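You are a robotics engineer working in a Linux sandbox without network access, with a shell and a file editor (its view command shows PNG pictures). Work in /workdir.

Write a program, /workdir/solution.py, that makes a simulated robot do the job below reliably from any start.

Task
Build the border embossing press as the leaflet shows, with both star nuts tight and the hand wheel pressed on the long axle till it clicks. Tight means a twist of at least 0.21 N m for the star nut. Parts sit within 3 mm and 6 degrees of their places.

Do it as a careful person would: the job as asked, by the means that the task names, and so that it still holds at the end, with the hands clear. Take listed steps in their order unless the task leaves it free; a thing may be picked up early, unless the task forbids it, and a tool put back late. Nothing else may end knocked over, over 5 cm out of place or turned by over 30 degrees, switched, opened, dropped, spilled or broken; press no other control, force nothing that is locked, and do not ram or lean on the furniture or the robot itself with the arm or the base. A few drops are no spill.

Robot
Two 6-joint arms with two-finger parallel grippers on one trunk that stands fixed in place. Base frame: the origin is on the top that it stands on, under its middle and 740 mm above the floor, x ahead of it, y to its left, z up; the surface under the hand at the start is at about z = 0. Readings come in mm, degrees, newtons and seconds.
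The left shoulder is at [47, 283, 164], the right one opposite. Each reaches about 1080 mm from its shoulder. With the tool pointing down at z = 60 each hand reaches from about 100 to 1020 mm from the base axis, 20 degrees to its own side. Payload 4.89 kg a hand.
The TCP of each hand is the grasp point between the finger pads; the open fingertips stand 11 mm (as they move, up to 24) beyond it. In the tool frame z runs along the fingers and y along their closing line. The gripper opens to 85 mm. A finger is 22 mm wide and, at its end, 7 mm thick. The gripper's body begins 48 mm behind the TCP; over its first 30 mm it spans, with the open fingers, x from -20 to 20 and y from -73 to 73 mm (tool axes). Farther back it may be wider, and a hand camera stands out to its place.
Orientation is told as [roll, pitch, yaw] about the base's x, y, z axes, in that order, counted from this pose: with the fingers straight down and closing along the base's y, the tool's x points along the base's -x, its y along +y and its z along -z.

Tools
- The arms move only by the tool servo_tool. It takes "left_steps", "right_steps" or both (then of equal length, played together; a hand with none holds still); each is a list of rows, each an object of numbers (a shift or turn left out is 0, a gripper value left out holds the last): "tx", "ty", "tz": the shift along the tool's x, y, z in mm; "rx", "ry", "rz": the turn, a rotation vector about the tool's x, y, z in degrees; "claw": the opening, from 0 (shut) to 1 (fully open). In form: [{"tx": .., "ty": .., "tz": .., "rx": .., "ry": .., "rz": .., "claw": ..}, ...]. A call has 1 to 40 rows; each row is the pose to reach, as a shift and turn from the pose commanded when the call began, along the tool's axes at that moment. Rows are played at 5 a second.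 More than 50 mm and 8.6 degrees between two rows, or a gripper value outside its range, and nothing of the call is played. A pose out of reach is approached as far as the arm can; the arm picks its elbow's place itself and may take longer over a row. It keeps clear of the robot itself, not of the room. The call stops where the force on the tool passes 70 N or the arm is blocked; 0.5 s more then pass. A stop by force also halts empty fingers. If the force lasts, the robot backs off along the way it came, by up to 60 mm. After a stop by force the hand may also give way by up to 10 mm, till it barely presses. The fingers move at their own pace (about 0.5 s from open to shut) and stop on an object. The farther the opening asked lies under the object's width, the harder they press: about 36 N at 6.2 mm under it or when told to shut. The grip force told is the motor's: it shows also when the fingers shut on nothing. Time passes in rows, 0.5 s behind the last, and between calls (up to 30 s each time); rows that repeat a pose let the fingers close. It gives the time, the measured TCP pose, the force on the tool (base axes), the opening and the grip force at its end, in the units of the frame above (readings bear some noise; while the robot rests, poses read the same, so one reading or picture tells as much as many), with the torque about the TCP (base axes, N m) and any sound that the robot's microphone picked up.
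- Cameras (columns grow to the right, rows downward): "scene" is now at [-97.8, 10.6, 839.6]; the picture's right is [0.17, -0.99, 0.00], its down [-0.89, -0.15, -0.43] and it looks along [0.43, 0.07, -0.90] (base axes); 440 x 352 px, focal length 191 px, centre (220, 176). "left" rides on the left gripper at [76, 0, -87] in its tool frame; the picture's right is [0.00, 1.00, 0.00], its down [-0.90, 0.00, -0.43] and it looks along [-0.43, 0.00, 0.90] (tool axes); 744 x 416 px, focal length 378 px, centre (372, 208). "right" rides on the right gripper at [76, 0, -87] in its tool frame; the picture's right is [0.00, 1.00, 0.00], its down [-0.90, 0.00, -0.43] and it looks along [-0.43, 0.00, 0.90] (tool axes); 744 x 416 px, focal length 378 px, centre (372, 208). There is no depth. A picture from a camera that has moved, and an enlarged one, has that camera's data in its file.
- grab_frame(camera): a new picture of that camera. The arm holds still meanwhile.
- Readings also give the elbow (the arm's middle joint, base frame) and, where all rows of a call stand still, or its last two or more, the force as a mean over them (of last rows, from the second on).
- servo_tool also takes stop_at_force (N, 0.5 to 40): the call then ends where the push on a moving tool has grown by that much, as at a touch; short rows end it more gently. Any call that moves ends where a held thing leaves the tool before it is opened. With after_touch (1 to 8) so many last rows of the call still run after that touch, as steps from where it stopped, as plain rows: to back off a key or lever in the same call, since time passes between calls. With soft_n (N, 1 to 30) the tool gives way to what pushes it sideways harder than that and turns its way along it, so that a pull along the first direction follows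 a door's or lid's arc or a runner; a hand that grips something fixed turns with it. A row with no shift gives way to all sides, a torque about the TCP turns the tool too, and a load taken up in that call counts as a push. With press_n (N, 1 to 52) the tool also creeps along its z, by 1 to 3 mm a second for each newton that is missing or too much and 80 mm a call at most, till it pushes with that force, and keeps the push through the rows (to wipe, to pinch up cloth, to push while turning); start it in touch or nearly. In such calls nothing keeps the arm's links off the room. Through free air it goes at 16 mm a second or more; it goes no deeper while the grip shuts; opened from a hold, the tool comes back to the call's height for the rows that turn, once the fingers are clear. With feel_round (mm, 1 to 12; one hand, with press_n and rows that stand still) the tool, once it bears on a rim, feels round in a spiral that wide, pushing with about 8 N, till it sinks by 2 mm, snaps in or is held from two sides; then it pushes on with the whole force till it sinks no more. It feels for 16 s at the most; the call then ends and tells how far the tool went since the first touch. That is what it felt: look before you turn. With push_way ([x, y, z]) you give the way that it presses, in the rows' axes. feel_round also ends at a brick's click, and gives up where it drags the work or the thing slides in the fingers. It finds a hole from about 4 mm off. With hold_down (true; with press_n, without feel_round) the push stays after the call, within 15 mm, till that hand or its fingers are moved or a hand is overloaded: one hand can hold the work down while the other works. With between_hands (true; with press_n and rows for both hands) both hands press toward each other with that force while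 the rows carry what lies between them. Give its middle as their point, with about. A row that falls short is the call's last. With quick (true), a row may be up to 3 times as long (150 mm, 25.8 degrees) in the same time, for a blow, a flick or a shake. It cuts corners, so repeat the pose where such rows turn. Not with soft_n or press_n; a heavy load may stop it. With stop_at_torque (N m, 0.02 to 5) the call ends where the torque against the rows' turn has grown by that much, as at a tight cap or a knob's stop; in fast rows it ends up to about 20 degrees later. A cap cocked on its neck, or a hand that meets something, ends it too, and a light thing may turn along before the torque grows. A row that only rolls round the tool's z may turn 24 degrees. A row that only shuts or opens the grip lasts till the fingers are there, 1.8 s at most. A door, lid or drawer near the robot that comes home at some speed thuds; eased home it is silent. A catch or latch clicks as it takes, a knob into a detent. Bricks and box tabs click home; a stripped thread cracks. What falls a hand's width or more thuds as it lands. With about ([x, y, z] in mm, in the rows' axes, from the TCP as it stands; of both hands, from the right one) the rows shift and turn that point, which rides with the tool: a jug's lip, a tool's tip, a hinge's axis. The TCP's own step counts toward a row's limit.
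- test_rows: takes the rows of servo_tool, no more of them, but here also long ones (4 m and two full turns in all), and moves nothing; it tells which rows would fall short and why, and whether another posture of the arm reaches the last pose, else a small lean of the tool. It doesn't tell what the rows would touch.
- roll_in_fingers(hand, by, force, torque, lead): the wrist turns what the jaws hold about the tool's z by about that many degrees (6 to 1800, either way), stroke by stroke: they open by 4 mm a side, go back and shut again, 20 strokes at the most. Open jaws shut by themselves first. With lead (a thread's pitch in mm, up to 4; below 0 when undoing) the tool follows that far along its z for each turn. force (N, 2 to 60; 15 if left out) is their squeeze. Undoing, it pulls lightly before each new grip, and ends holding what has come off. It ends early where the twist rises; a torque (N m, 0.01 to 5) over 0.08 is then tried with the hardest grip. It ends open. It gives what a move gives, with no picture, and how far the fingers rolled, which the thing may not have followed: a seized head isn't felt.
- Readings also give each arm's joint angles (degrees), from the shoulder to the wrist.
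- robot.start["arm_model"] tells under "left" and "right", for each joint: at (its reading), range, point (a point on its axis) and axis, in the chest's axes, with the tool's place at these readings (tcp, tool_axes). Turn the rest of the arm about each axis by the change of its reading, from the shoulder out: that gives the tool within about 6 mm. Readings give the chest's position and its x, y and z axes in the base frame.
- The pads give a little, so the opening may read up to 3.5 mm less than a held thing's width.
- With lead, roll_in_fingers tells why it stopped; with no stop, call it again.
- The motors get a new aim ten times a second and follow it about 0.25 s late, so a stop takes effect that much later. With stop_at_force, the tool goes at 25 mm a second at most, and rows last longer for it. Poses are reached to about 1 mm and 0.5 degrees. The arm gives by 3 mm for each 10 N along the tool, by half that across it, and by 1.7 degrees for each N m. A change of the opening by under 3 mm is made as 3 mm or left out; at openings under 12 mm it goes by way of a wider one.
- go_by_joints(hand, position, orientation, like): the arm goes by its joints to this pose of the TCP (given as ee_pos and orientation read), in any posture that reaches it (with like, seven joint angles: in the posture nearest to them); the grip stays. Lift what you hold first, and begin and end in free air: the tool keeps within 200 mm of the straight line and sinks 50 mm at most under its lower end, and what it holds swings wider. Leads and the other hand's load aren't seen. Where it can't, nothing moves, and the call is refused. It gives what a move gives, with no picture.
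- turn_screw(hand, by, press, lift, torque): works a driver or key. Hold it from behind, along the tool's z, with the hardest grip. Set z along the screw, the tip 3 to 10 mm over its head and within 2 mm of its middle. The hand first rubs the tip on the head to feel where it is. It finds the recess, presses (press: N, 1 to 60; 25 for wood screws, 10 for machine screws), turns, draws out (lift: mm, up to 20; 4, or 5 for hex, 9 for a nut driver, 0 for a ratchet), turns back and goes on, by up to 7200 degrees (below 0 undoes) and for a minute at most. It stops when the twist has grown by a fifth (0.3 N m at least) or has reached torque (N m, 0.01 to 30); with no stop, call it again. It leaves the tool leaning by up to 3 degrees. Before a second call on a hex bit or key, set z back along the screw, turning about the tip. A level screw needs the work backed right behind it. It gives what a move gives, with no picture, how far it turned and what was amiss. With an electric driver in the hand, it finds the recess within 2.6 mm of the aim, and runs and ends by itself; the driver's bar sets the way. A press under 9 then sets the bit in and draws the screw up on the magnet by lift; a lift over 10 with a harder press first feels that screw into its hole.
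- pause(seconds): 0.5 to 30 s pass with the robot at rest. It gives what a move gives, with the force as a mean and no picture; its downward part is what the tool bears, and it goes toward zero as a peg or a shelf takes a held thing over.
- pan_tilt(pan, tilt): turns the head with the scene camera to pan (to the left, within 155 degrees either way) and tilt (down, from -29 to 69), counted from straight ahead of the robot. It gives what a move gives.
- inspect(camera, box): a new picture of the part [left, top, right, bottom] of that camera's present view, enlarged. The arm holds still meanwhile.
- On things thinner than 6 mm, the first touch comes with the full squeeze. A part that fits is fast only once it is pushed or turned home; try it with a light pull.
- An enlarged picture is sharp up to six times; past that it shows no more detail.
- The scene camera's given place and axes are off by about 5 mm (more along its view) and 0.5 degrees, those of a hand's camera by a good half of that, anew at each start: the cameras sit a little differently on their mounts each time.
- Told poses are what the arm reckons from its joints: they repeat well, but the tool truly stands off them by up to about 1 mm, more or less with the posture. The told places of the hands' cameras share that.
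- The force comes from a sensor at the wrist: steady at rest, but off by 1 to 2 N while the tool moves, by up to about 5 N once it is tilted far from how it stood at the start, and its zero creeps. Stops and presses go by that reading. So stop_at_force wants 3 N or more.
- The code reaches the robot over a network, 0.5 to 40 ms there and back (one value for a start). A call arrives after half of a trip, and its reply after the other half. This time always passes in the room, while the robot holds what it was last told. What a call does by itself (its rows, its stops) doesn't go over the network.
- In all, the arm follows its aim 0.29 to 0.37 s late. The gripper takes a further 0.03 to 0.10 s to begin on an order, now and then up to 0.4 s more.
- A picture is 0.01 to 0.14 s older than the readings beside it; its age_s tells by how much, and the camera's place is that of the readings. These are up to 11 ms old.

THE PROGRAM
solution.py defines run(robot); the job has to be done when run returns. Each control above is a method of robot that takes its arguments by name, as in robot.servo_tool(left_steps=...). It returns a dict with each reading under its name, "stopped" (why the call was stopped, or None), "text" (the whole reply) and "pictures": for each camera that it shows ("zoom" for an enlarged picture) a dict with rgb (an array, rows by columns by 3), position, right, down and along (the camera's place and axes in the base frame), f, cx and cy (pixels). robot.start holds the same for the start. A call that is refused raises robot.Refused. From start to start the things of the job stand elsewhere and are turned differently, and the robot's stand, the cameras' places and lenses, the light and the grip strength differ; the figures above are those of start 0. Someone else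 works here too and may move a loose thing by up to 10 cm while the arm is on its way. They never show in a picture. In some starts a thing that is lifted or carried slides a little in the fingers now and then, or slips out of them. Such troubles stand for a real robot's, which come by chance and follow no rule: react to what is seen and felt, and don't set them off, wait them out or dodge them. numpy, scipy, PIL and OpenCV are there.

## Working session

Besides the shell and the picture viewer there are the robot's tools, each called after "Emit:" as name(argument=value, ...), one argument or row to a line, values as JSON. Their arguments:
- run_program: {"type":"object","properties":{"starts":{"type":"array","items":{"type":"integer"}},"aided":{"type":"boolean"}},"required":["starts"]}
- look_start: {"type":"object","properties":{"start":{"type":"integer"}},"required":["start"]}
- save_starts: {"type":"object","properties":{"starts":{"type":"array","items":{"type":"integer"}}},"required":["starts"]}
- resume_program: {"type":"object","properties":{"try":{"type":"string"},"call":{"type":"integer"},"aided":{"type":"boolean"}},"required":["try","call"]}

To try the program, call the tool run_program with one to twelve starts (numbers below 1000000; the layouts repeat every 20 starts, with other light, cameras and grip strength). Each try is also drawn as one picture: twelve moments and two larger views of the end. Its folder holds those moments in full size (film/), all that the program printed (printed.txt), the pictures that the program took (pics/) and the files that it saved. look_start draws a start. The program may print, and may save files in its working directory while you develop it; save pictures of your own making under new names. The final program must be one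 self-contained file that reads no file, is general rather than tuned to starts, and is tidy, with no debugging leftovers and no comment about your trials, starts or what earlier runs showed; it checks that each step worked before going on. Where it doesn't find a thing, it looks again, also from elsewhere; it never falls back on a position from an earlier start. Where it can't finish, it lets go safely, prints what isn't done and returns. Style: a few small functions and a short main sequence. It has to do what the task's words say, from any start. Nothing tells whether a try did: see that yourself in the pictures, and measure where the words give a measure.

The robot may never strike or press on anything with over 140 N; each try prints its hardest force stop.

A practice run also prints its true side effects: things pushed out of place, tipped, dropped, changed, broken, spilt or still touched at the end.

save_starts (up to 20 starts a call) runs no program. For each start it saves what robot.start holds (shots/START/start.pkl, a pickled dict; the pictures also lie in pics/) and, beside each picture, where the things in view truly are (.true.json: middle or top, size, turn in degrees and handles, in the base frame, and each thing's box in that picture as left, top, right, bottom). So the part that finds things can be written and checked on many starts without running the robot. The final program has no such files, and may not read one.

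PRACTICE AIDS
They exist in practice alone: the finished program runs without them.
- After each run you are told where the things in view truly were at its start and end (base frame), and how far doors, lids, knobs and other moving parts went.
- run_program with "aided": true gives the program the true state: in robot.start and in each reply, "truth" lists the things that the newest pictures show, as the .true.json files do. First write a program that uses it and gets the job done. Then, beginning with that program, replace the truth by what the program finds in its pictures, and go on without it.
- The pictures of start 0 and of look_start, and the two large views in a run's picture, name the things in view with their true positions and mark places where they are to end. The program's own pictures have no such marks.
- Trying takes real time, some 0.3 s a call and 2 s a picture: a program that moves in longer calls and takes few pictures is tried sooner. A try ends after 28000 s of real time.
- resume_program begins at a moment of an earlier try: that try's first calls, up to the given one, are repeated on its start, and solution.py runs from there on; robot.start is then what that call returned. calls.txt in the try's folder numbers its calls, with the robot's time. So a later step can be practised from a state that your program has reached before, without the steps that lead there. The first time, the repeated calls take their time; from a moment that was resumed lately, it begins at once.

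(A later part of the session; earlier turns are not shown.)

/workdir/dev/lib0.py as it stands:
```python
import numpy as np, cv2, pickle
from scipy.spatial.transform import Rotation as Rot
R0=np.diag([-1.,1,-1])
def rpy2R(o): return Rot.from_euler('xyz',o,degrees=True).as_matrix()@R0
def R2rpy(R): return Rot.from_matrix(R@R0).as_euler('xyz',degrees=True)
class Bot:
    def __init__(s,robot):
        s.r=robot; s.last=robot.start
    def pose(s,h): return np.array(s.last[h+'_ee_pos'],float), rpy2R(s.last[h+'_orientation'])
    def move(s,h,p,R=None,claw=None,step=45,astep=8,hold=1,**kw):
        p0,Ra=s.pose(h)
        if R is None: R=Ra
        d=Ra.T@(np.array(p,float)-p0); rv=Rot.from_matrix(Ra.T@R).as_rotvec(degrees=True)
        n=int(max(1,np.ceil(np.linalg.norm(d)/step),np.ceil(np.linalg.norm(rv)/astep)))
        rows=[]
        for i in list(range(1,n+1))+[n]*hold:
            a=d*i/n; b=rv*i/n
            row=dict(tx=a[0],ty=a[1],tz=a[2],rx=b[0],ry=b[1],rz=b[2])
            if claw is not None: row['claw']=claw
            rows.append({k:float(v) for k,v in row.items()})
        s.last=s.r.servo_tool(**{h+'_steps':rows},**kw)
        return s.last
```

```bash
cd /workdir; mkdir -p view; cat > dev/mont.py <<'E'
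import sys,cv2,numpy as np
def mont(files,out,cols=2,rot=False,scale=1.0):
    ims=[cv2.imread(f) for f in files]
    if rot: ims=[i[::-1,::-1] for i in ims]
    h=max(i.shape[0] for i in ims); w=max(i.shape[1] for i in ims)
    rows=(len(ims)+cols-1)//cols
    M=np.zeros((rows*h,cols*w,3),np.uint8)
    for k,i in enumerate(ims): M[k//cols*h:k//cols*h+i.shape[0],k%cols*w:k%cols*w+i.shape[1]]=i
    if scale!=1: M=cv2.resize(M,None,fx=scale,fy=scale,interpolation=cv2.INTER_AREA if scale<1 else cv2.INTER_CUBIC)
    cv2.imwrite(out,M)
if __name__=='__main__':
    a=sys.argv[1:]
    mont(a[4:],a[0],int(a[1]),a[2]=='r',float(a[3]))
E
P=runs/003_start0/pics; python3 dev/mont.py view/a.png 2 r 1 $P/00[4-7]_zoom.png; python3 dev/mont.py view/b.png 2 r 1 $P/00[89]_zoom.png $P/01[01]_zoom.png;  python3 dev/mont.py view/c.png 2 r 1 $P/01[2-5]_zoom.png
```

```text
(no output)
```

View /workdir/view/a.png

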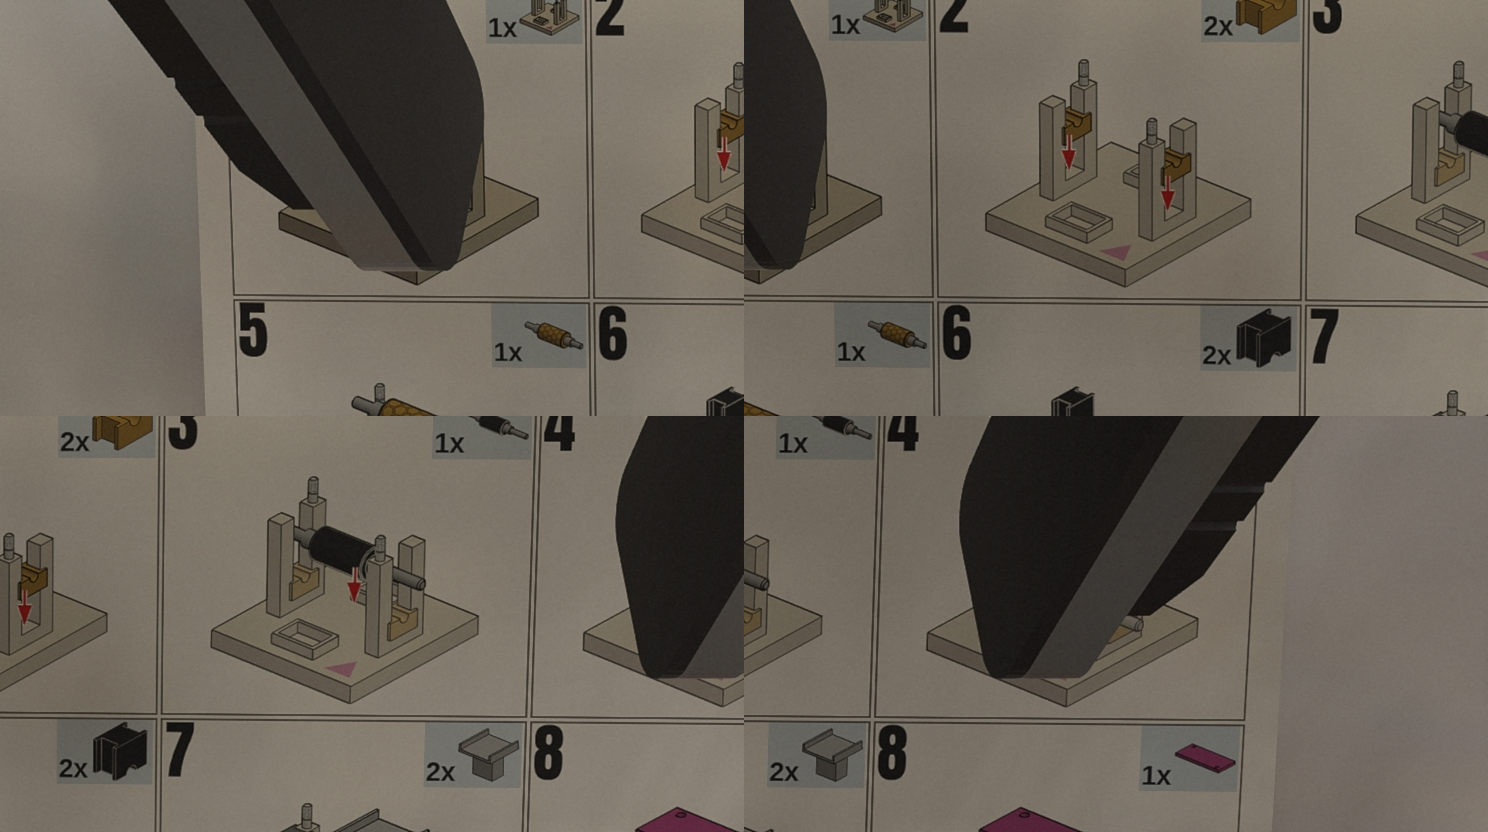

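View /workdir/view/b.png

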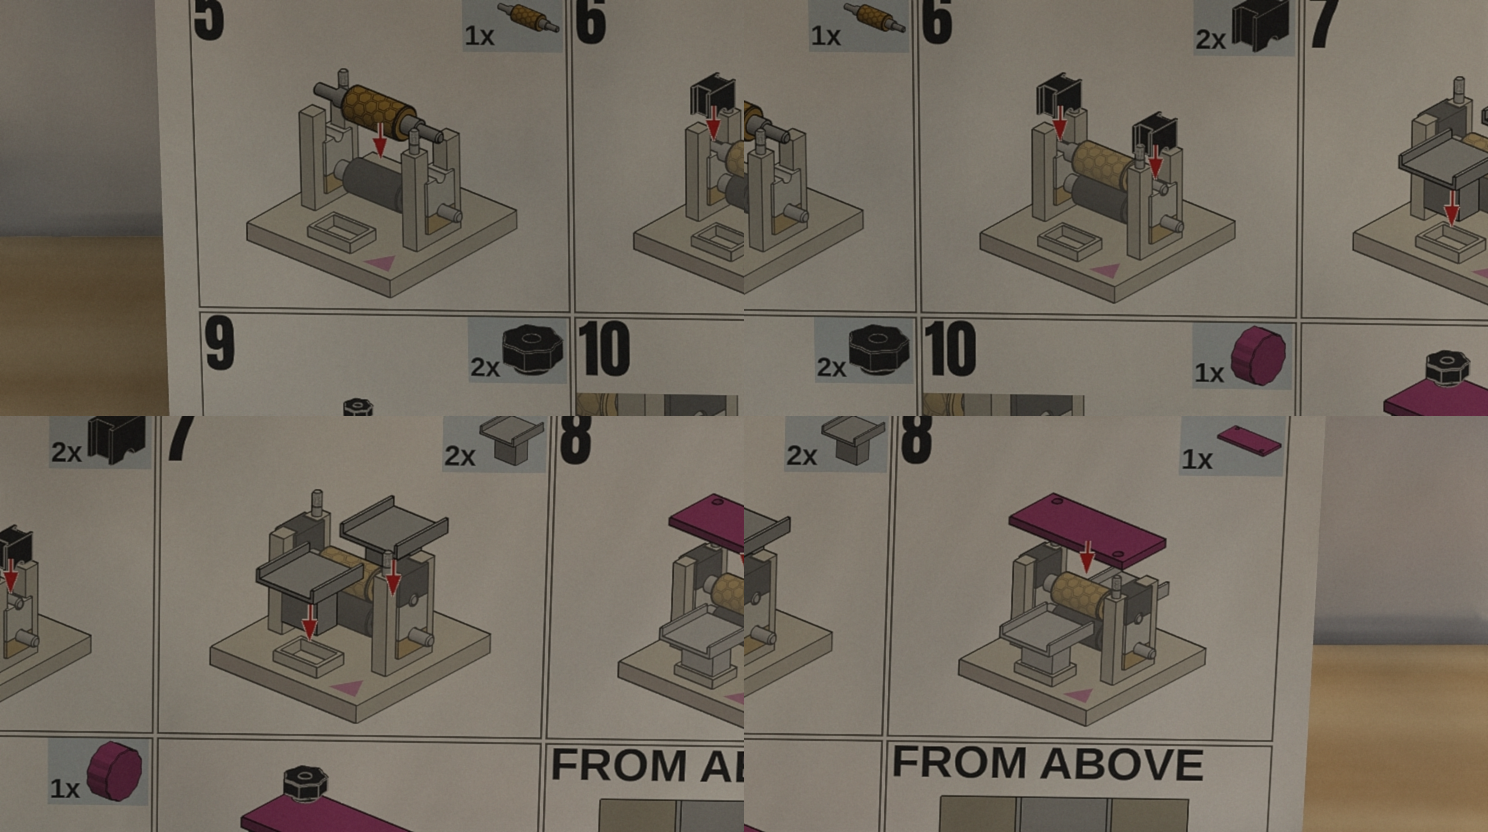

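View /workdir/view/c.png

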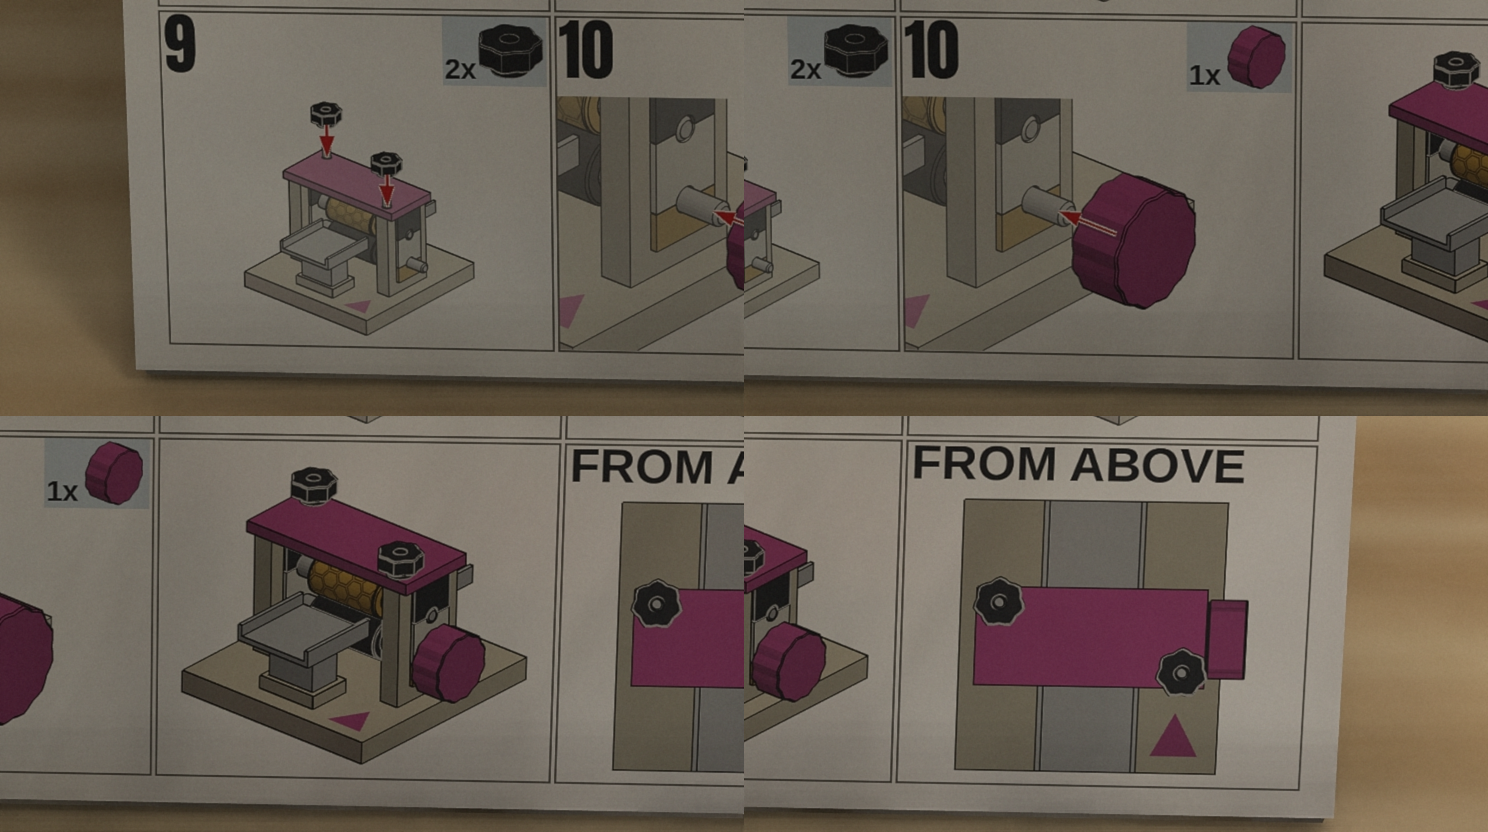

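```bash
cd /workdir; cat >> dev/lib0.py <<'E'
CAM=np.array([76.,0,-87]); CAMR=np.array([[0,1,0],[-.9026,0,-.4305],[-.4305,0,.9026]]).T
def look_pose(target,dist,off,yaw):
    """camera looks at target, 'off' degrees from straight down, heading yaw"""
    R=Rot.from_euler('z',yaw,degrees=True).as_matrix()@rpy2R([0,25.5-off,0])
    along=R@CAMR[:,2]
    return np.array(target,float)-dist*along-R@CAM,R
def proj(pic,P):
    Q=np.atleast_2d(P)-pic['position']; z=Q@pic['along']
    return np.stack([pic['cx']+pic['f']*(Q@pic['right'])/z,pic['cy']+pic['f']*(Q@pic['down'])/z],-1)
def zoom(robot,h,pic,P,half):
    u,v=proj(pic,P)[0]; w=pic['f']*half/((np.array(P)-pic['position'])@pic['along'])
    box=[int(max(0,u-w*1.78)),int(max(0,v-w)),int(min(744,u+w*1.78)),int(min(416,v+w))]
    return robot.inspect(camera=h,box=box)['pictures']['zoom']
def grab(robot,h): return robot.grab_frame(camera=h)['pictures'][h]
E
cat dev/lib0.py > solution.py; cat >> solution.py <<'E'
def run(robot):
    b=Bot(robot)
    def view(h,T,d,off,yaw,half):
        p,R=look_pose(T,d,off,yaw); r=b.move(h,p,R,hold=2)
        print(h,T,off,yaw,p.round(),r[h+'_ee_pos'],r['stopped'])
        pic=grab(robot,h)
        return pic, zoom(robot,h,pic,T,half)
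    b.move('right',[500,-350,330])
    view('left',[355,50,70],350,0,0,100)
    view('left',[355,50,70],330,40,0,100)
    view('left',[355,50,70],330,40,-45,100)
    view('left',[355,50,70],330,45,-90,100)
    pic,_=view('left',[400,260,24],260,0,0,60)
    pic,_=view('left',[280,280,24],280,0,0,90)
    zoom(robot,'left',pic,[290,185,17],25);zoom(robot,'left',pic,[223,291,22],25);zoom(robot,'left',pic,[300,384,34],45)
    pic,_=view('left',[280,280,24],260,45,-45,90)
    zoom(robot,'left',pic,[290,185,17],25);zoom(robot,'left',pic,[223,291,22],25);zoom(robot,'left',pic,[300,384,34],45)
    b.move('left',[450,350,350],rpy2R([0,0,0]))
    pic,_=view('right',[330,-190,24],350,0,0,130)
    pic,_=view('right',[300,-190,24],300,40,45,100)
    for P,w in [([310,-106,17],25),([269,-58,24],28),([283,-160,24],28),([200,-195,22],28),([251,-294,32],35),([330,-286,34],45),([416,-289,17],22),([440,-175,21],60)]:
        try: zoom(robot,'right',pic,P,w)
        except Exception as e: print(P,e)
E
```

```text
(no output)
```

Emit:
run_program(
  starts=[0],
)

```text
start 0: the program ran to its end; ended at 25 s after 43 calls; force stops 0; side effects: none; picture: runs/004_start0/film.png
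truly, at the start (base frame, mm): brass block middle [290.0, 185.0, 17.0], turned -93.0 degrees; brass block middle [310.0, -106.0, 17.0], turned 79.0 degrees; white block middle [269.0, -58.0, 24.0], turned -64.0 degrees; white block middle [283.0, -160.0, 24.0], turned 161.0 degrees; black block middle [223.0, 291.0, 22.0], turned 176.0 degrees; black block middle [200.0, -195.0, 22.0], turned 129.0 degrees; rubber roller middle [440.0, 256.0, 24.0], turned 180.0 degrees; pattern roller middle [370.0, 265.0, 24.0], turned -180.0 degrees; top plate middle [440.0, -175.0, 21.0], turned -90.0 degrees; feed tray middle [330.0, -286.0, 34.0], turned 6.0 degrees; feed tray middle [300.0, 384.0, 34.0], turned -19.0 degrees; hand wheel middle [251.0, -294.0, 32.0], turned -141.0 degrees; star nut middle [469.0, -44.0, 17.0], turned -40.0 degrees; star nut middle [416.0, -289.0, 17.0], turned 39.0 degrees; press leaflet middle [624.0, 102.0, 133.0], turned -91.0 degrees; teal ribbon reel middle [670.0, -450.0, 10.0], turned 90.0 degrees
truly, at the end (base frame, mm): brass block middle [290.0, 185.0, 17.0], turned -93.0 degrees; brass block middle [310.0, -106.0, 17.0], turned 79.0 degrees; white block middle [269.0, -58.0, 24.0], turned -64.0 degrees; white block middle [283.0, -160.0, 24.0], turned 161.0 degrees; black block middle [223.0, 291.0, 22.0], turned 176.0 degrees; black block middle [200.0, -195.0, 22.0], turned 129.0 degrees; rubber roller middle [440.0, 256.0, 24.0], turned 180.0 degrees; pattern roller middle [370.0, 265.0, 24.0], turned -180.0 degrees; top plate middle [440.0, -175.0, 21.0], turned -90.0 degrees; feed tray middle [330.0, -286.0, 34.0], turned 6.0 degrees; feed tray middle [300.0, 384.0, 34.0], turned -19.0 degrees; hand wheel middle [251.0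, -294.0, 32.0], turned -141.0 degrees; star nut middle [469.0, -44.0, 17.0], turned -40.0 degrees; star nut middle [416.0, -289.0, 17.0], turned 39.0 degrees; press frame middle [355.0, 50.0, 70.0], turned -90.0 degrees; blue project board middle [335.0, 50.0, 9.0], turned -90.0 degrees
left [355, 50, 70] 0 0 [386.  50. 309.] [386.4, 50.6, 309.3] None
left [355, 50, 70] 40 0 [238.  50. 258.] [238.6, 50.8, 257.7] None
left [355, 50, 70] 40 -45 [272. 133. 258.] [271.7, 131.2, 257.5] None
left [355, 50, 70] 45 -90 [355. 183. 247.] [355.4, 183.1, 246.9] None
left [400, 260, 24] 0 0 [431. 260. 173.] [431.2, 260.4, 172.7] None
left [280, 280, 24] 0 0 [311. 280. 193.] [311.3, 279.6, 192.3] None
left [280, 280, 24] 45 -45 [221. 339. 151.] [245.8, 322.9, 163.0] None
right [330, -190, 24] 0 0 [ 361. -190.  263.] [360.7, -190.3, 263.7] None
right [300, -190, 24] 40 45 [ 231. -259.  189.] [230.5, -257.9, 188.8] None
```

```bash
cd /workdir; P=runs/004_start0/pics; ls $P | grep png | tr '\n' ' '; python3 dev/mont.py view/a.png 2 r 1 $P/004_zoom.png $P/007_zoom.png $P/010_zoom.png $P/013_zoom.png
```

```text
000_left.png 000_right.png 000_scene.png 003_left.png 004_zoom.png 007_left.png 008_zoom.png 010_left.png 011_zoom.png 013_left.png 014_zoom.png 017_left.png 018_zoom.png 020_left.png 021_zoom.png 022_zoom.png 023_zoom.png 024_zoom.png 026_left.png 027_zoom.png 028_zoom.png 029_zoom.png 030_zoom.png 034_right.png 035_zoom.png 037_right.png 038_zoom.png 039_zoom.png 040_zoom.png 041_zoom.png 042_zoom.png 043_zoom.png 044_zoom.png 045_zoom.png 046_zoom.png [ WARN:0@0.018] global loadsave.cpp:275 findDecoder imread_('runs/004_start0/pics/007_zoom.png'): can't open/read file: check file path/integrity
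[ WARN:0@0.018] global loadsave.cpp:275 findDecoder imread_('runs/004_start0/pics/010_zoom.png'): can't open/read file: check file path/integrity
[ WARN:0@0.018] global loadsave.cpp:275 findDecoder imread_('runs/004_start0/pics/013_zoom.png'): can't open/read file: check file path/integrity
Traceback (most recent call last):
  File "/workdir/dev/mont.py", line 13, in <module>
    mont(a[4:],a[0],int(a[1]),a[2]=='r',float(a[3]))
    ~~~~^^^^^^^^^^^^^^^^^^^^^^^^^^^^^^^^^^^^^^^^^^^^
  File "/workdir/dev/mont.py", line 4, in mont
    if rot: ims=[i[::-1,::-1] for i in ims]
                 ~^^^^^^^^^^^
TypeError: 'NoneType' object is not subscriptable
```

View /workdir/view/a.png

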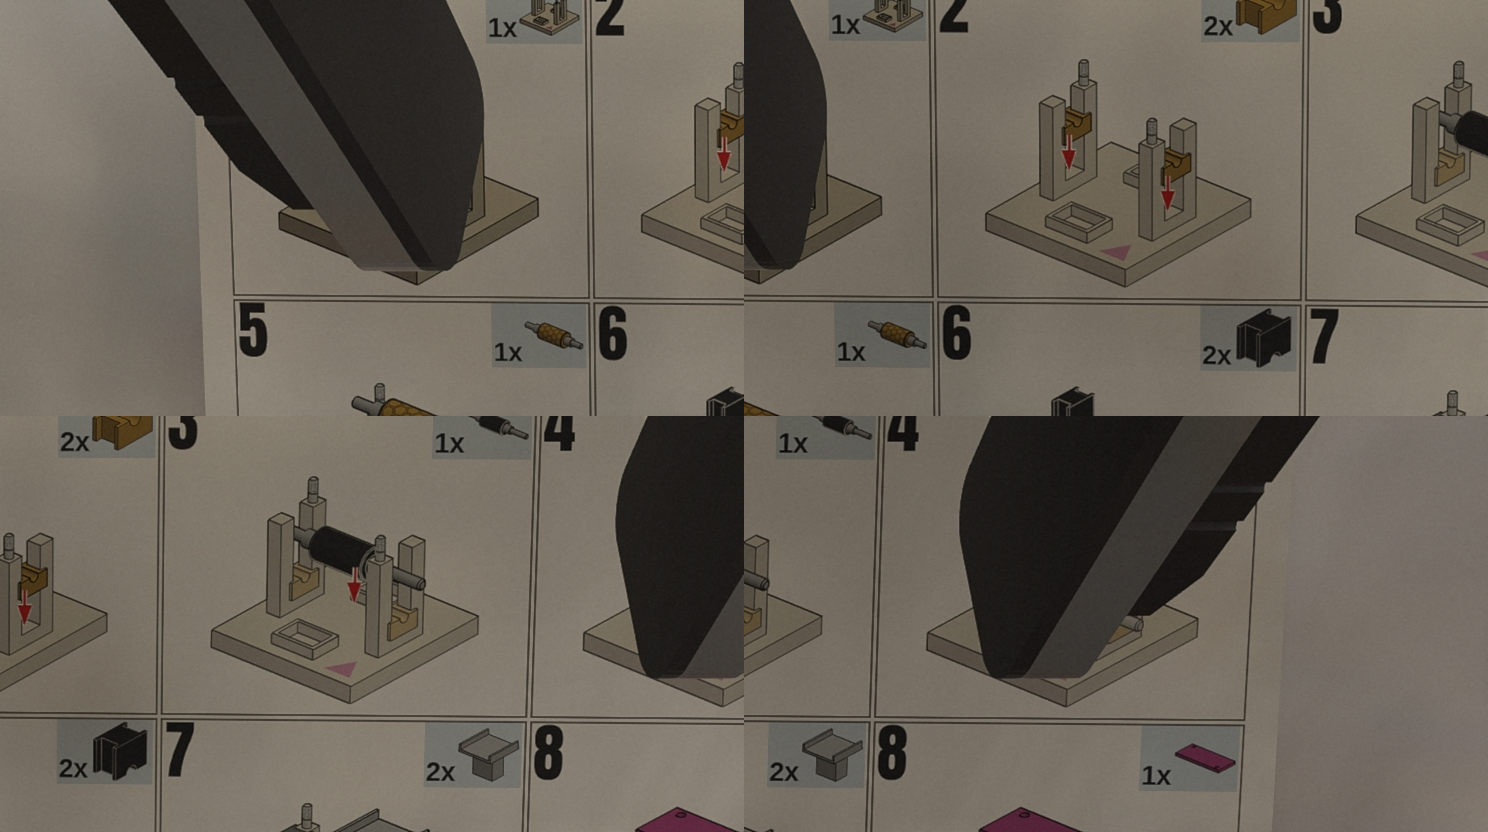

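```bash
cd /workdir; P=runs/004_start0/pics; python3 dev/mont.py view/a.png 2 r 1 $P/004_zoom.png $P/008_zoom.png $P/011_zoom.png $P/014_zoom.png;  python3 dev/mont.py view/b.png 2 r 1 $P/018_zoom.png $P/020_left.png $P/022_zoom.png $P/023_zoom.png $P/024_zoom.png $P/030_zoom.png; python3 dev/mont.py view/c.png 3 r 0.7 $P/035_zoom.png $P/039_zoom.png $P/04[0-6]_zoom.png
```

```text
(no output)
```

View /workdir/view/a.png

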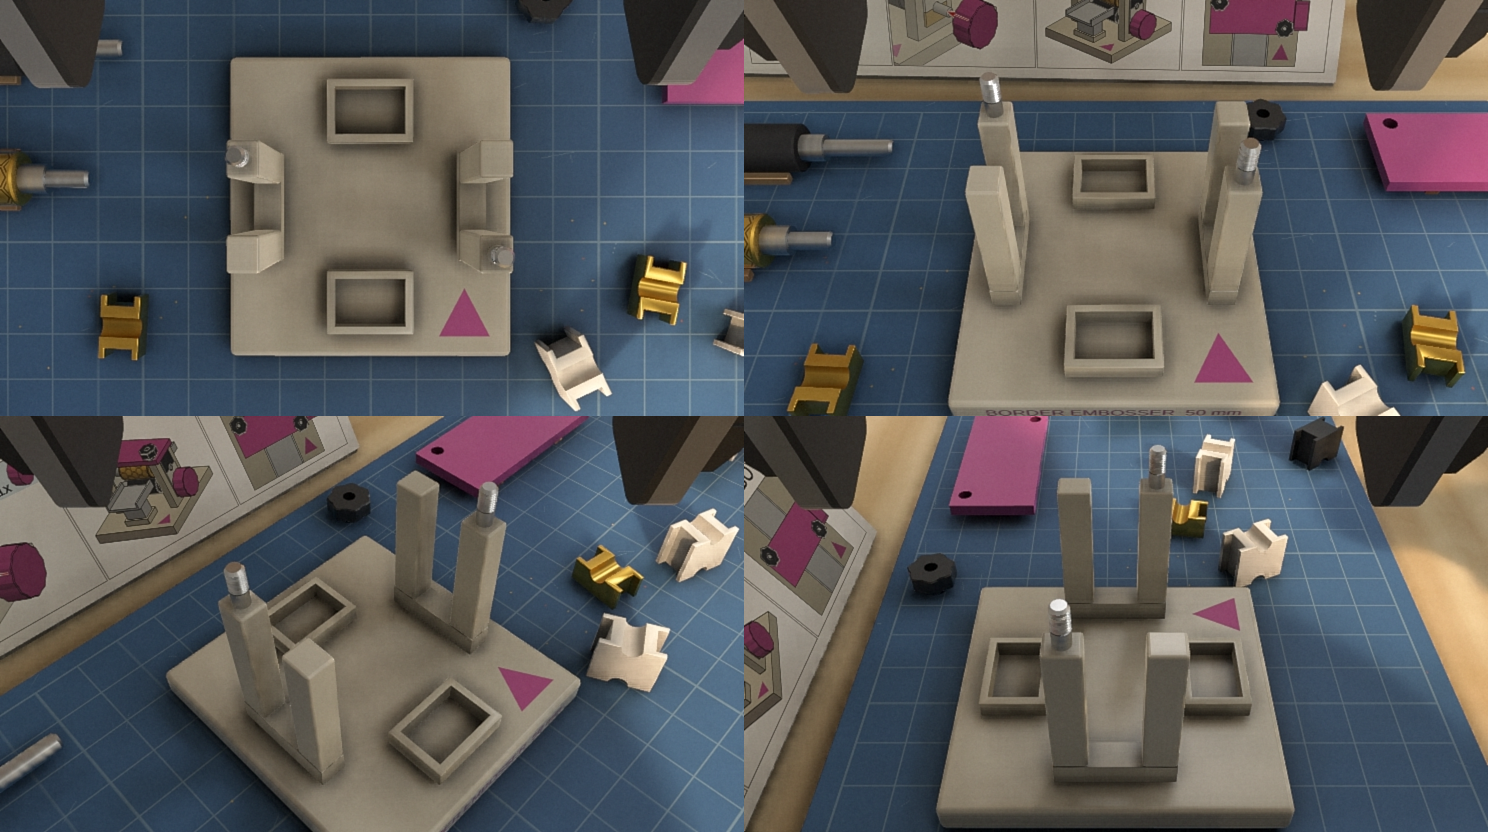

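View /workdir/view/b.png

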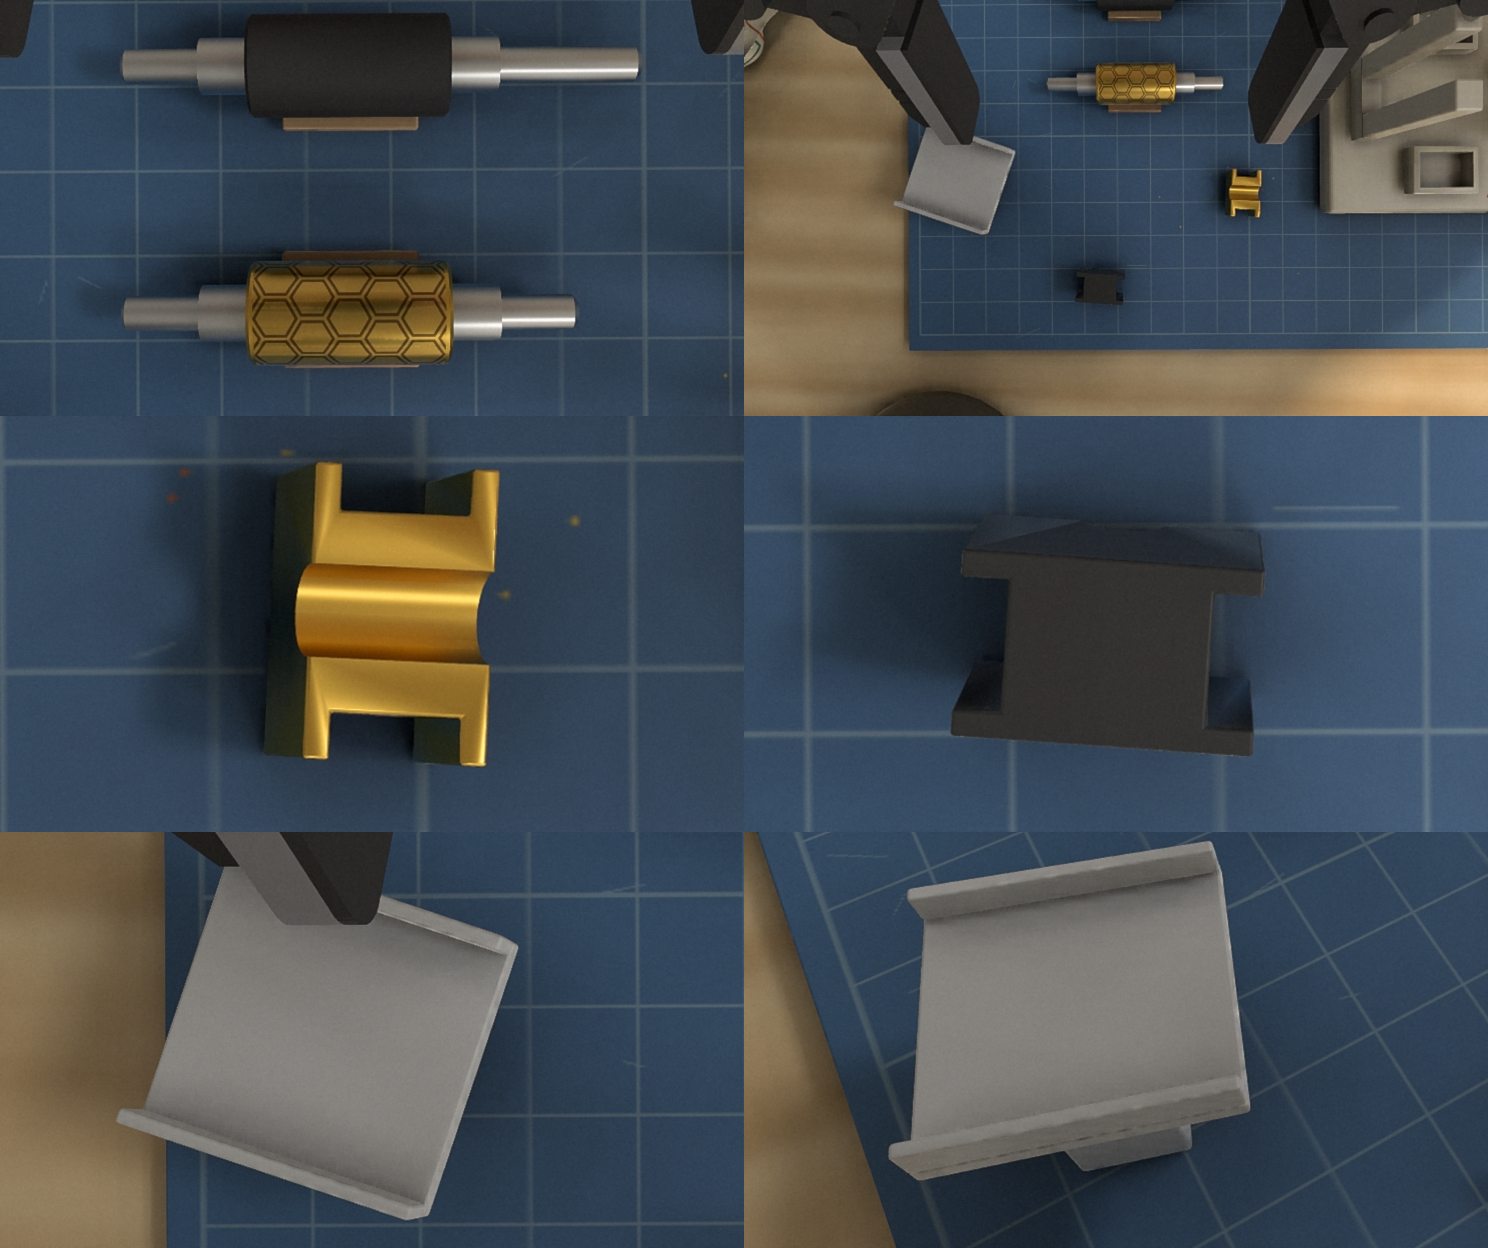

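View /workdir/view/c.png

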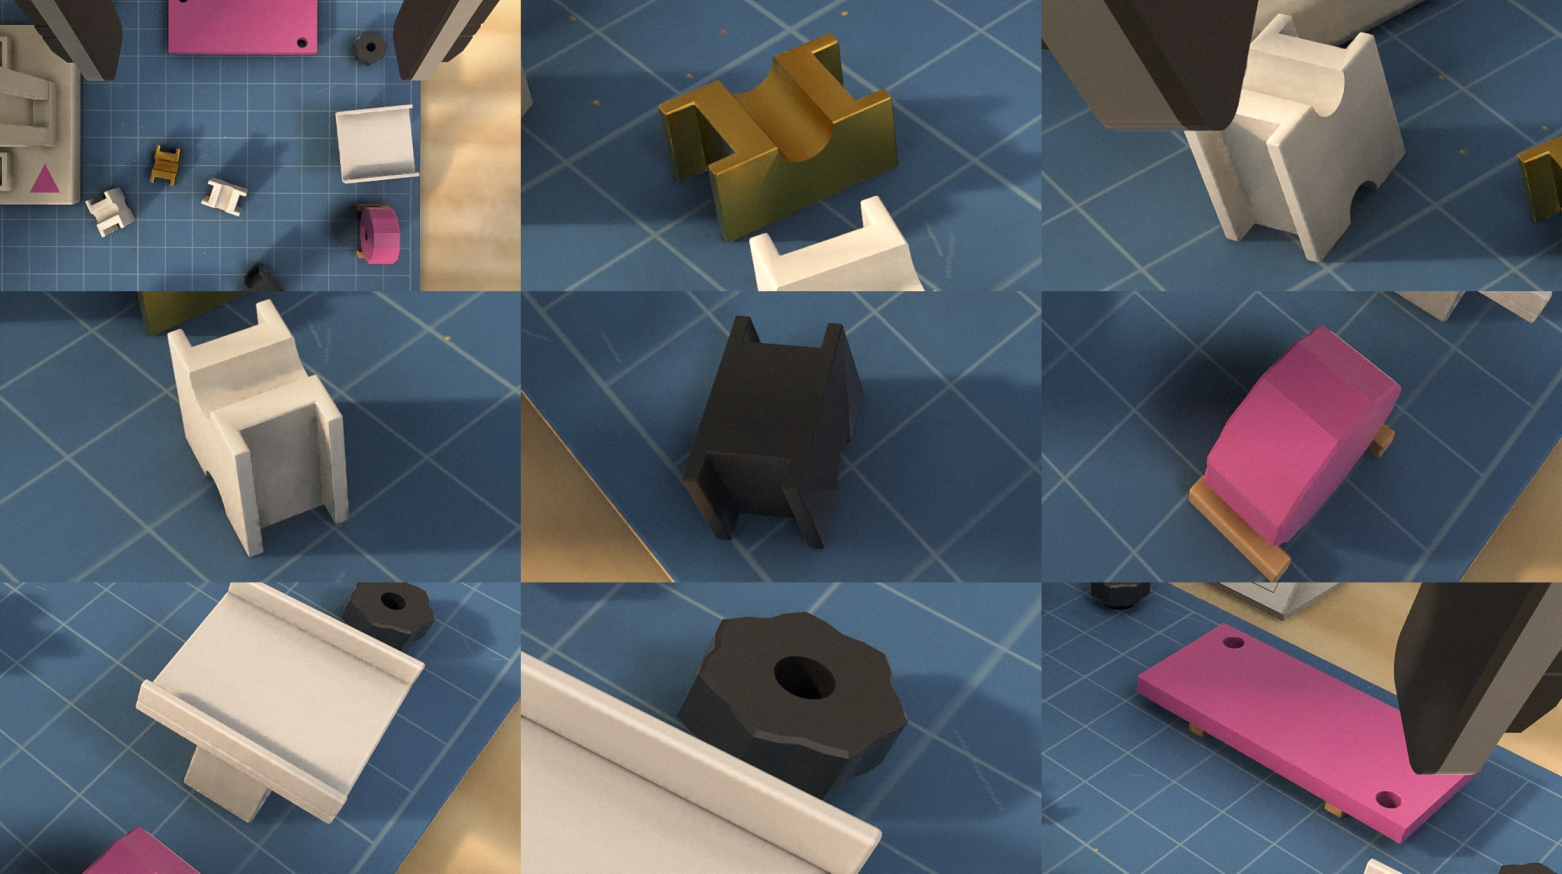

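```bash
cd /workdir; ls runs/004_start0/film; python3 -c "
import cv2,glob
for f in sorted(glob.glob('runs/004_start0/film/*'))[-3:]+['runs/004_start0/film.png']: print(f,cv2.imread(f).shape)"
```

```text
00_0s.png
01_0s.png
02_6s.png
03_6s.png
04_6s.png
05_14s.png
06_14s.png
07_20s.png
08_20s.png
09_20s.png
10_25s.png
11_25s.png
runs/004_start0/film/09_20s.png (400, 640, 3)
runs/004_start0/film/10_25s.png (400, 640, 3)
runs/004_start0/film/11_25s.png (400, 640, 3)
runs/004_start0/film.png (1000, 1280, 3)
```

View /workdir/runs/004_start0/film.png

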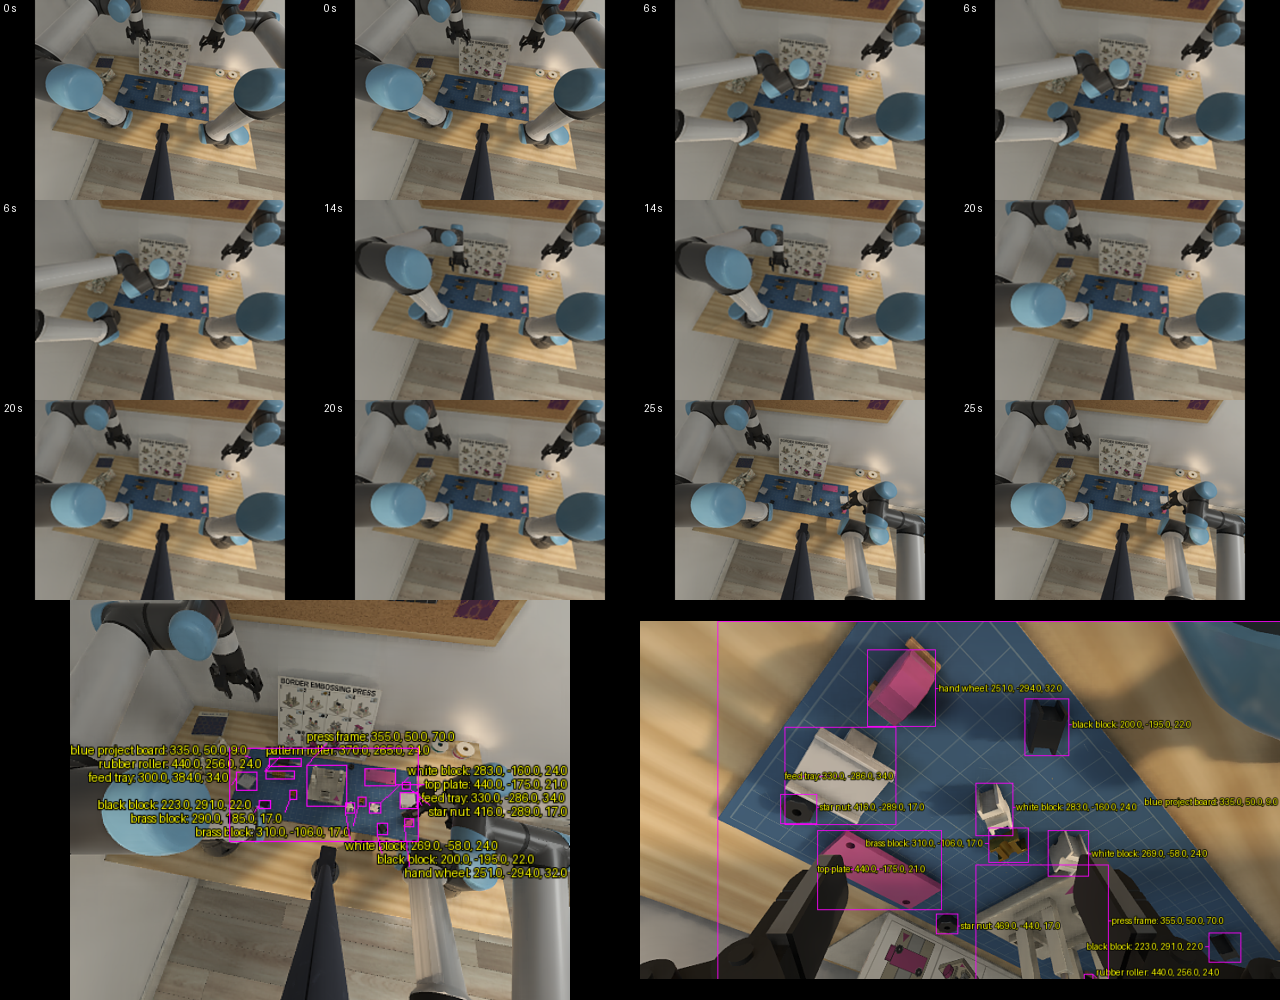

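```bash
cd /workdir; cat dev/lib0.py > solution.py; cat >> solution.py <<'E'
def run(robot):
    b=Bot(robot)
    b.move('left',[400,200,357])
    r=b.move('right',[400,-200,200],rpy2R([0,0,0]),claw=0.25,hold=4)
    print(r['right_ee_pos'],r['right_finger_gap'])
    T=[380,-200,260]
    p,R=look_pose(T,380,75,-90); r=b.move('left',p,R,hold=2); print(p,r['left_ee_pos'],r['left_orientation'])
    pic=grab(robot,'left'); zoom(robot,'left',pic,T,110)
    r=b.move('right',[400,-200,200],rpy2R([0,0,90]),hold=3); pic=grab(robot,'left'); zoom(robot,'left',pic,[400,-200,250],100)
    r=b.move('right',[400,-200,200],rpy2R([0,0,90]),claw=1,hold=4); zoom(robot,'left',pic,[400,-200,250],100)
    r=b.move('right',[400,-200,200],rpy2R([0,0,-90]),claw=0.6,hold=4); zoom(robot,'left',pic,[400,-200,250],100)
    print(r['right_finger_gap'],r['right_joint angles'])
    r=b.move('right',[400,-200,200],rpy2R([0,0,0]),claw=0.,hold=4); print(r['text'])
    g=robot.grab_frame(camera='right'); print(g.keys()); print(g.get('truth'))
    t=robot.test_rows(right_steps=[dict(tx=200,ty=-200,tz=0),dict(tx=200,ty=-200,tz=160)]); print(t)
    t=robot.test_rows(right_steps=[dict(tx=100,ty=0,tz=100)]); print(t)
    t=robot.test_rows(right_steps=[dict(rz=100),dict(rz=200),dict(rz=300)]); print(t)
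    print(robot.pause(seconds=0.5)['text'][-300:])
    print([a for a in dir(robot) if not a.startswith('_')])
E
```

```text
(no output)
```

Emit:
run_program(
  starts=[0],
  aided=true,
)

```text
start 0: the program ran to its end; ended at 24 s after 18 calls; force stops 0; side effects: none; picture: runs/005_start0/film.png
truly, at the start (base frame, mm): brass block middle [290.0, 185.0, 17.0], turned -93.0 degrees; brass block middle [310.0, -106.0, 17.0], turned 79.0 degrees; white block middle [269.0, -58.0, 24.0], turned -64.0 degrees; white block middle [283.0, -160.0, 24.0], turned 161.0 degrees; black block middle [223.0, 291.0, 22.0], turned 176.0 degrees; black block middle [200.0, -195.0, 22.0], turned 129.0 degrees; rubber roller middle [440.0, 256.0, 24.0], turned 180.0 degrees; pattern roller middle [370.0, 265.0, 24.0], turned -180.0 degrees; top plate middle [440.0, -175.0, 21.0], turned -90.0 degrees; feed tray middle [330.0, -286.0, 34.0], turned 6.0 degrees; feed tray middle [300.0, 384.0, 34.0], turned -19.0 degrees; hand wheel middle [251.0, -294.0, 32.0], turned -141.0 degrees; star nut middle [469.0, -44.0, 17.0], turned -40.0 degrees; star nut middle [416.0, -289.0, 17.0], turned 39.0 degrees; press leaflet middle [624.0, 102.0, 133.0], turned -91.0 degrees; teal ribbon reel middle [670.0, -450.0, 10.0], turned 90.0 degrees
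truly, at the end (base frame, mm): brass block middle [290.0, 185.0, 17.0], turned -93.0 degrees; brass block middle [310.0, -106.0, 17.0], turned 79.0 degrees; white block middle [269.0, -58.0, 24.0], turned -64.0 degrees; white block middle [283.0, -160.0, 24.0], turned 161.0 degrees; black block middle [223.0, 291.0, 22.0], turned 176.0 degrees; black block middle [200.0, -195.0, 22.0], turned 129.0 degrees; rubber roller middle [440.0, 256.0, 24.0], turned 180.0 degrees; pattern roller middle [370.0, 265.0, 24.0], turned -180.0 degrees; top plate middle [440.0, -175.0, 21.0], turned -90.0 degrees; feed tray middle [330.0, -286.0, 34.0], turned 6.0 degrees; feed tray middle [300.0, 384.0, 34.0], turned -19.0 degrees; hand wheel middle [251.0, -294.0, 32.0], turned -141.0 degrees; star nut middle [469.0, -44.0, 17.0], turned -40.0 degrees; star nut middle [416.0, -289.0, 17.0], turned 39.0 degrees; press frame middle [355.0, 50.0, 70.0], turned -90.0 degrees; blue project board middle [335.0, 50.0, 9.0], turned -90.0 degrees
5.0, 17.0], 'size': [21.0, 34.0, 16.0], 'yaw': -93.0, 'tilt': 0, 'foot_top_z': [9.0, 25.0]}, {'name': 'brass block', 'centre': [310.0, -106.0, 17.0], 'size': [21.0, 34.0, 16.0], 'yaw': 79.0, 'tilt': 0, 'foot_top_z': [9.0, 25.0]}, {'name': 'white block', 'centre': [269.0, -58.0, 24.0], 'size': [21.0, 34.0, 30.0], 'yaw': -64.0, 'tilt': 0, 'foot_top_z': [9.0, 39.0]}, {'name': 'white block', 'centre': [283.0, -160.0, 24.0], 'size': [21.0, 34.0, 30.0], 'yaw': 161.0, 'tilt': 0, 'foot_top_z': [9.0, 39.0]}, {'name': 'black block', 'centre': [223.0, 291.0, 22.0], 'size': [21.0, 34.0, 26.0], 'yaw': 176.0, 'tilt': 0, 'foot_top_z': [9.0, 35.0]}, {'name': 'black block', 'centre': [200.0, -195.0, 22.0], 'size': [21.0, 34.0, 26.0], 'yaw': 129.0, 'tilt': 0, 'foot_top_z':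 [9.0, 35.0]}, {'name': 'rubber roller', 'centre': [440.0, 256.0, 24.0], 'size': [29.0, 29.0, 146.0], 'yaw': 180.0, 'tilt': 90, 'foot_top_z': [9.0, 38.0]}, {'name': 'pattern roller', 'centre': [370.0, 265.0, 24.0], 'size': [29.0, 29.0, 128.0], 'yaw': -180.0, 'tilt': 90, 'foot_top_z': [9.0, 38.0]}, {'name': 'top plate', 'centre': [440.0, -175.0, 21.0], 'size': [132.0, 58.0, 8.0], 'yaw': -90.0, 'tilt': 0, 'foot_top_z': [17.0, 25.0]}, {'name': 'feed tray', 'centre': [330.0, -286.0, 34.0], 'size': [58.0, 60.0, 50.0], 'yaw': 6.0, 'tilt': 0, 'foot_top_z': [9.0, 60.0]}, {'name': 'feed tray', 'centre': [300.0, 384.0, 34.0], 'size': [58.0, 60.0, 50.0], 'yaw': -19.0, 'tilt': 0, 'foot_top_z': [9.0, 60.0]}, {'name': 'hand wheel', 'centre': [251.0, -294.0, 32.0], 'size': [47.0, 47.0, 22.0], 'yaw': -141.0, 'tilt': 89, 'foot_top_z': [8.0, 57.0]}, {'name': 'star nut', 'centre': [469.0, -44.0, 17.0], 'size': [28.0, 27.0, 16.0], 'yaw': -40.0, 'tilt': 0, 'foot_top_z': [9.0, 25.0]}, {'name': 'star nut', 'centre': [416.0, -289.0, 17.0], 'size': [28.0, 27.0, 16.0], 'yaw': 39.0, 'tilt': 0, 'foot_top_z': [9.0, 25.0]}, {'name': 'press frame', 'centre': [355.0, 50.0, 70.0], 'size': [150.0, 160.0, 123.0], 'yaw': -90.0, 'tilt': 0, 'foot_top_z': [9.0, 132.0]}, {'name': 'blue project board', 'centre': [335.0, 50.0, 9.0], 'size': [780.0, 330.0, 17.0], 'yaw': -90.0, 'tilt': 0, 'foot_top_z': [0.0, 17.0]}], 'pictures': {}}
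torque: [0.03, -0.03, 0.0]
right_finger_gap: 0.0
right_grasp_force: 27.7
right_joint angles: [13.6, -11.5, 0.0, 122.2, 110.9, 90.0, 13.8]
right_elbow: [-24.0, -432.8, 580.0]
chest position: [-0.0, 0.1, 164.0]
chest axes: [[1.0, 0.0, 0.0], [0.0, 1.0, 0.0], [0.0, 0.0, 1.0]]
head pan, tilt: [9.6, 64.3]
['Refused', 'start']
```

```bash
cd /workdir; P=runs/005_start0; grep -a "^{'stop" $P/printed.txt | cut -c1-700 | sed "s/'truth.*//"; head -3 $P/printed.txt; python3 dev/mont.py view/a.png 2 r 1 $P/pics/*zoom.png
```

```text
{'stopped': None, 'text': "right hand would fall short: row 1, 2 (row 1: the arm would meet the robot's body; short by 34.0 mm and 0.0 degrees; no clear posture reaches the last pose from here; it does with the tool turned by [-21.0, 21.0, 0.0] degrees about the base axes)", 'right hand would fall short': "row 1, 2 (row 1: the arm would meet the robot's body; short by 34.0 mm and 0.0 degrees; no clear posture reaches the last pose from here; it does with the tool turned by [-21.0, 21.0, 0.0] degrees about the base axes)", 
{'stopped': None, 'text': 'every row is in reach', 'every row is in reach': '', 
{'stopped': None, 'text': 'right hand would fall short: row 2, 3 (row 2: joint 6 at its end (1 is at the shoulder); short by 1.0 mm and 38.0 degrees; another posture of the arm reaches the last pose)', 'right hand would fall short': 'row 2, 3 (row 2: joint 6 at its end (1 is at the shoulder); short by 1.0 mm and 38.0 degrees; another posture of the arm reaches the last pose)', 
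[400.4, -200.0, 199.8] 20.9
[380.          51.53995688 359.64694847] [380.3, 51.4, 360.3] [0.0, -49.5, -89.8]
51.3 [13.5, -11.5, 0.0, 122.1, 110.6, 90.0, 103.2]
```

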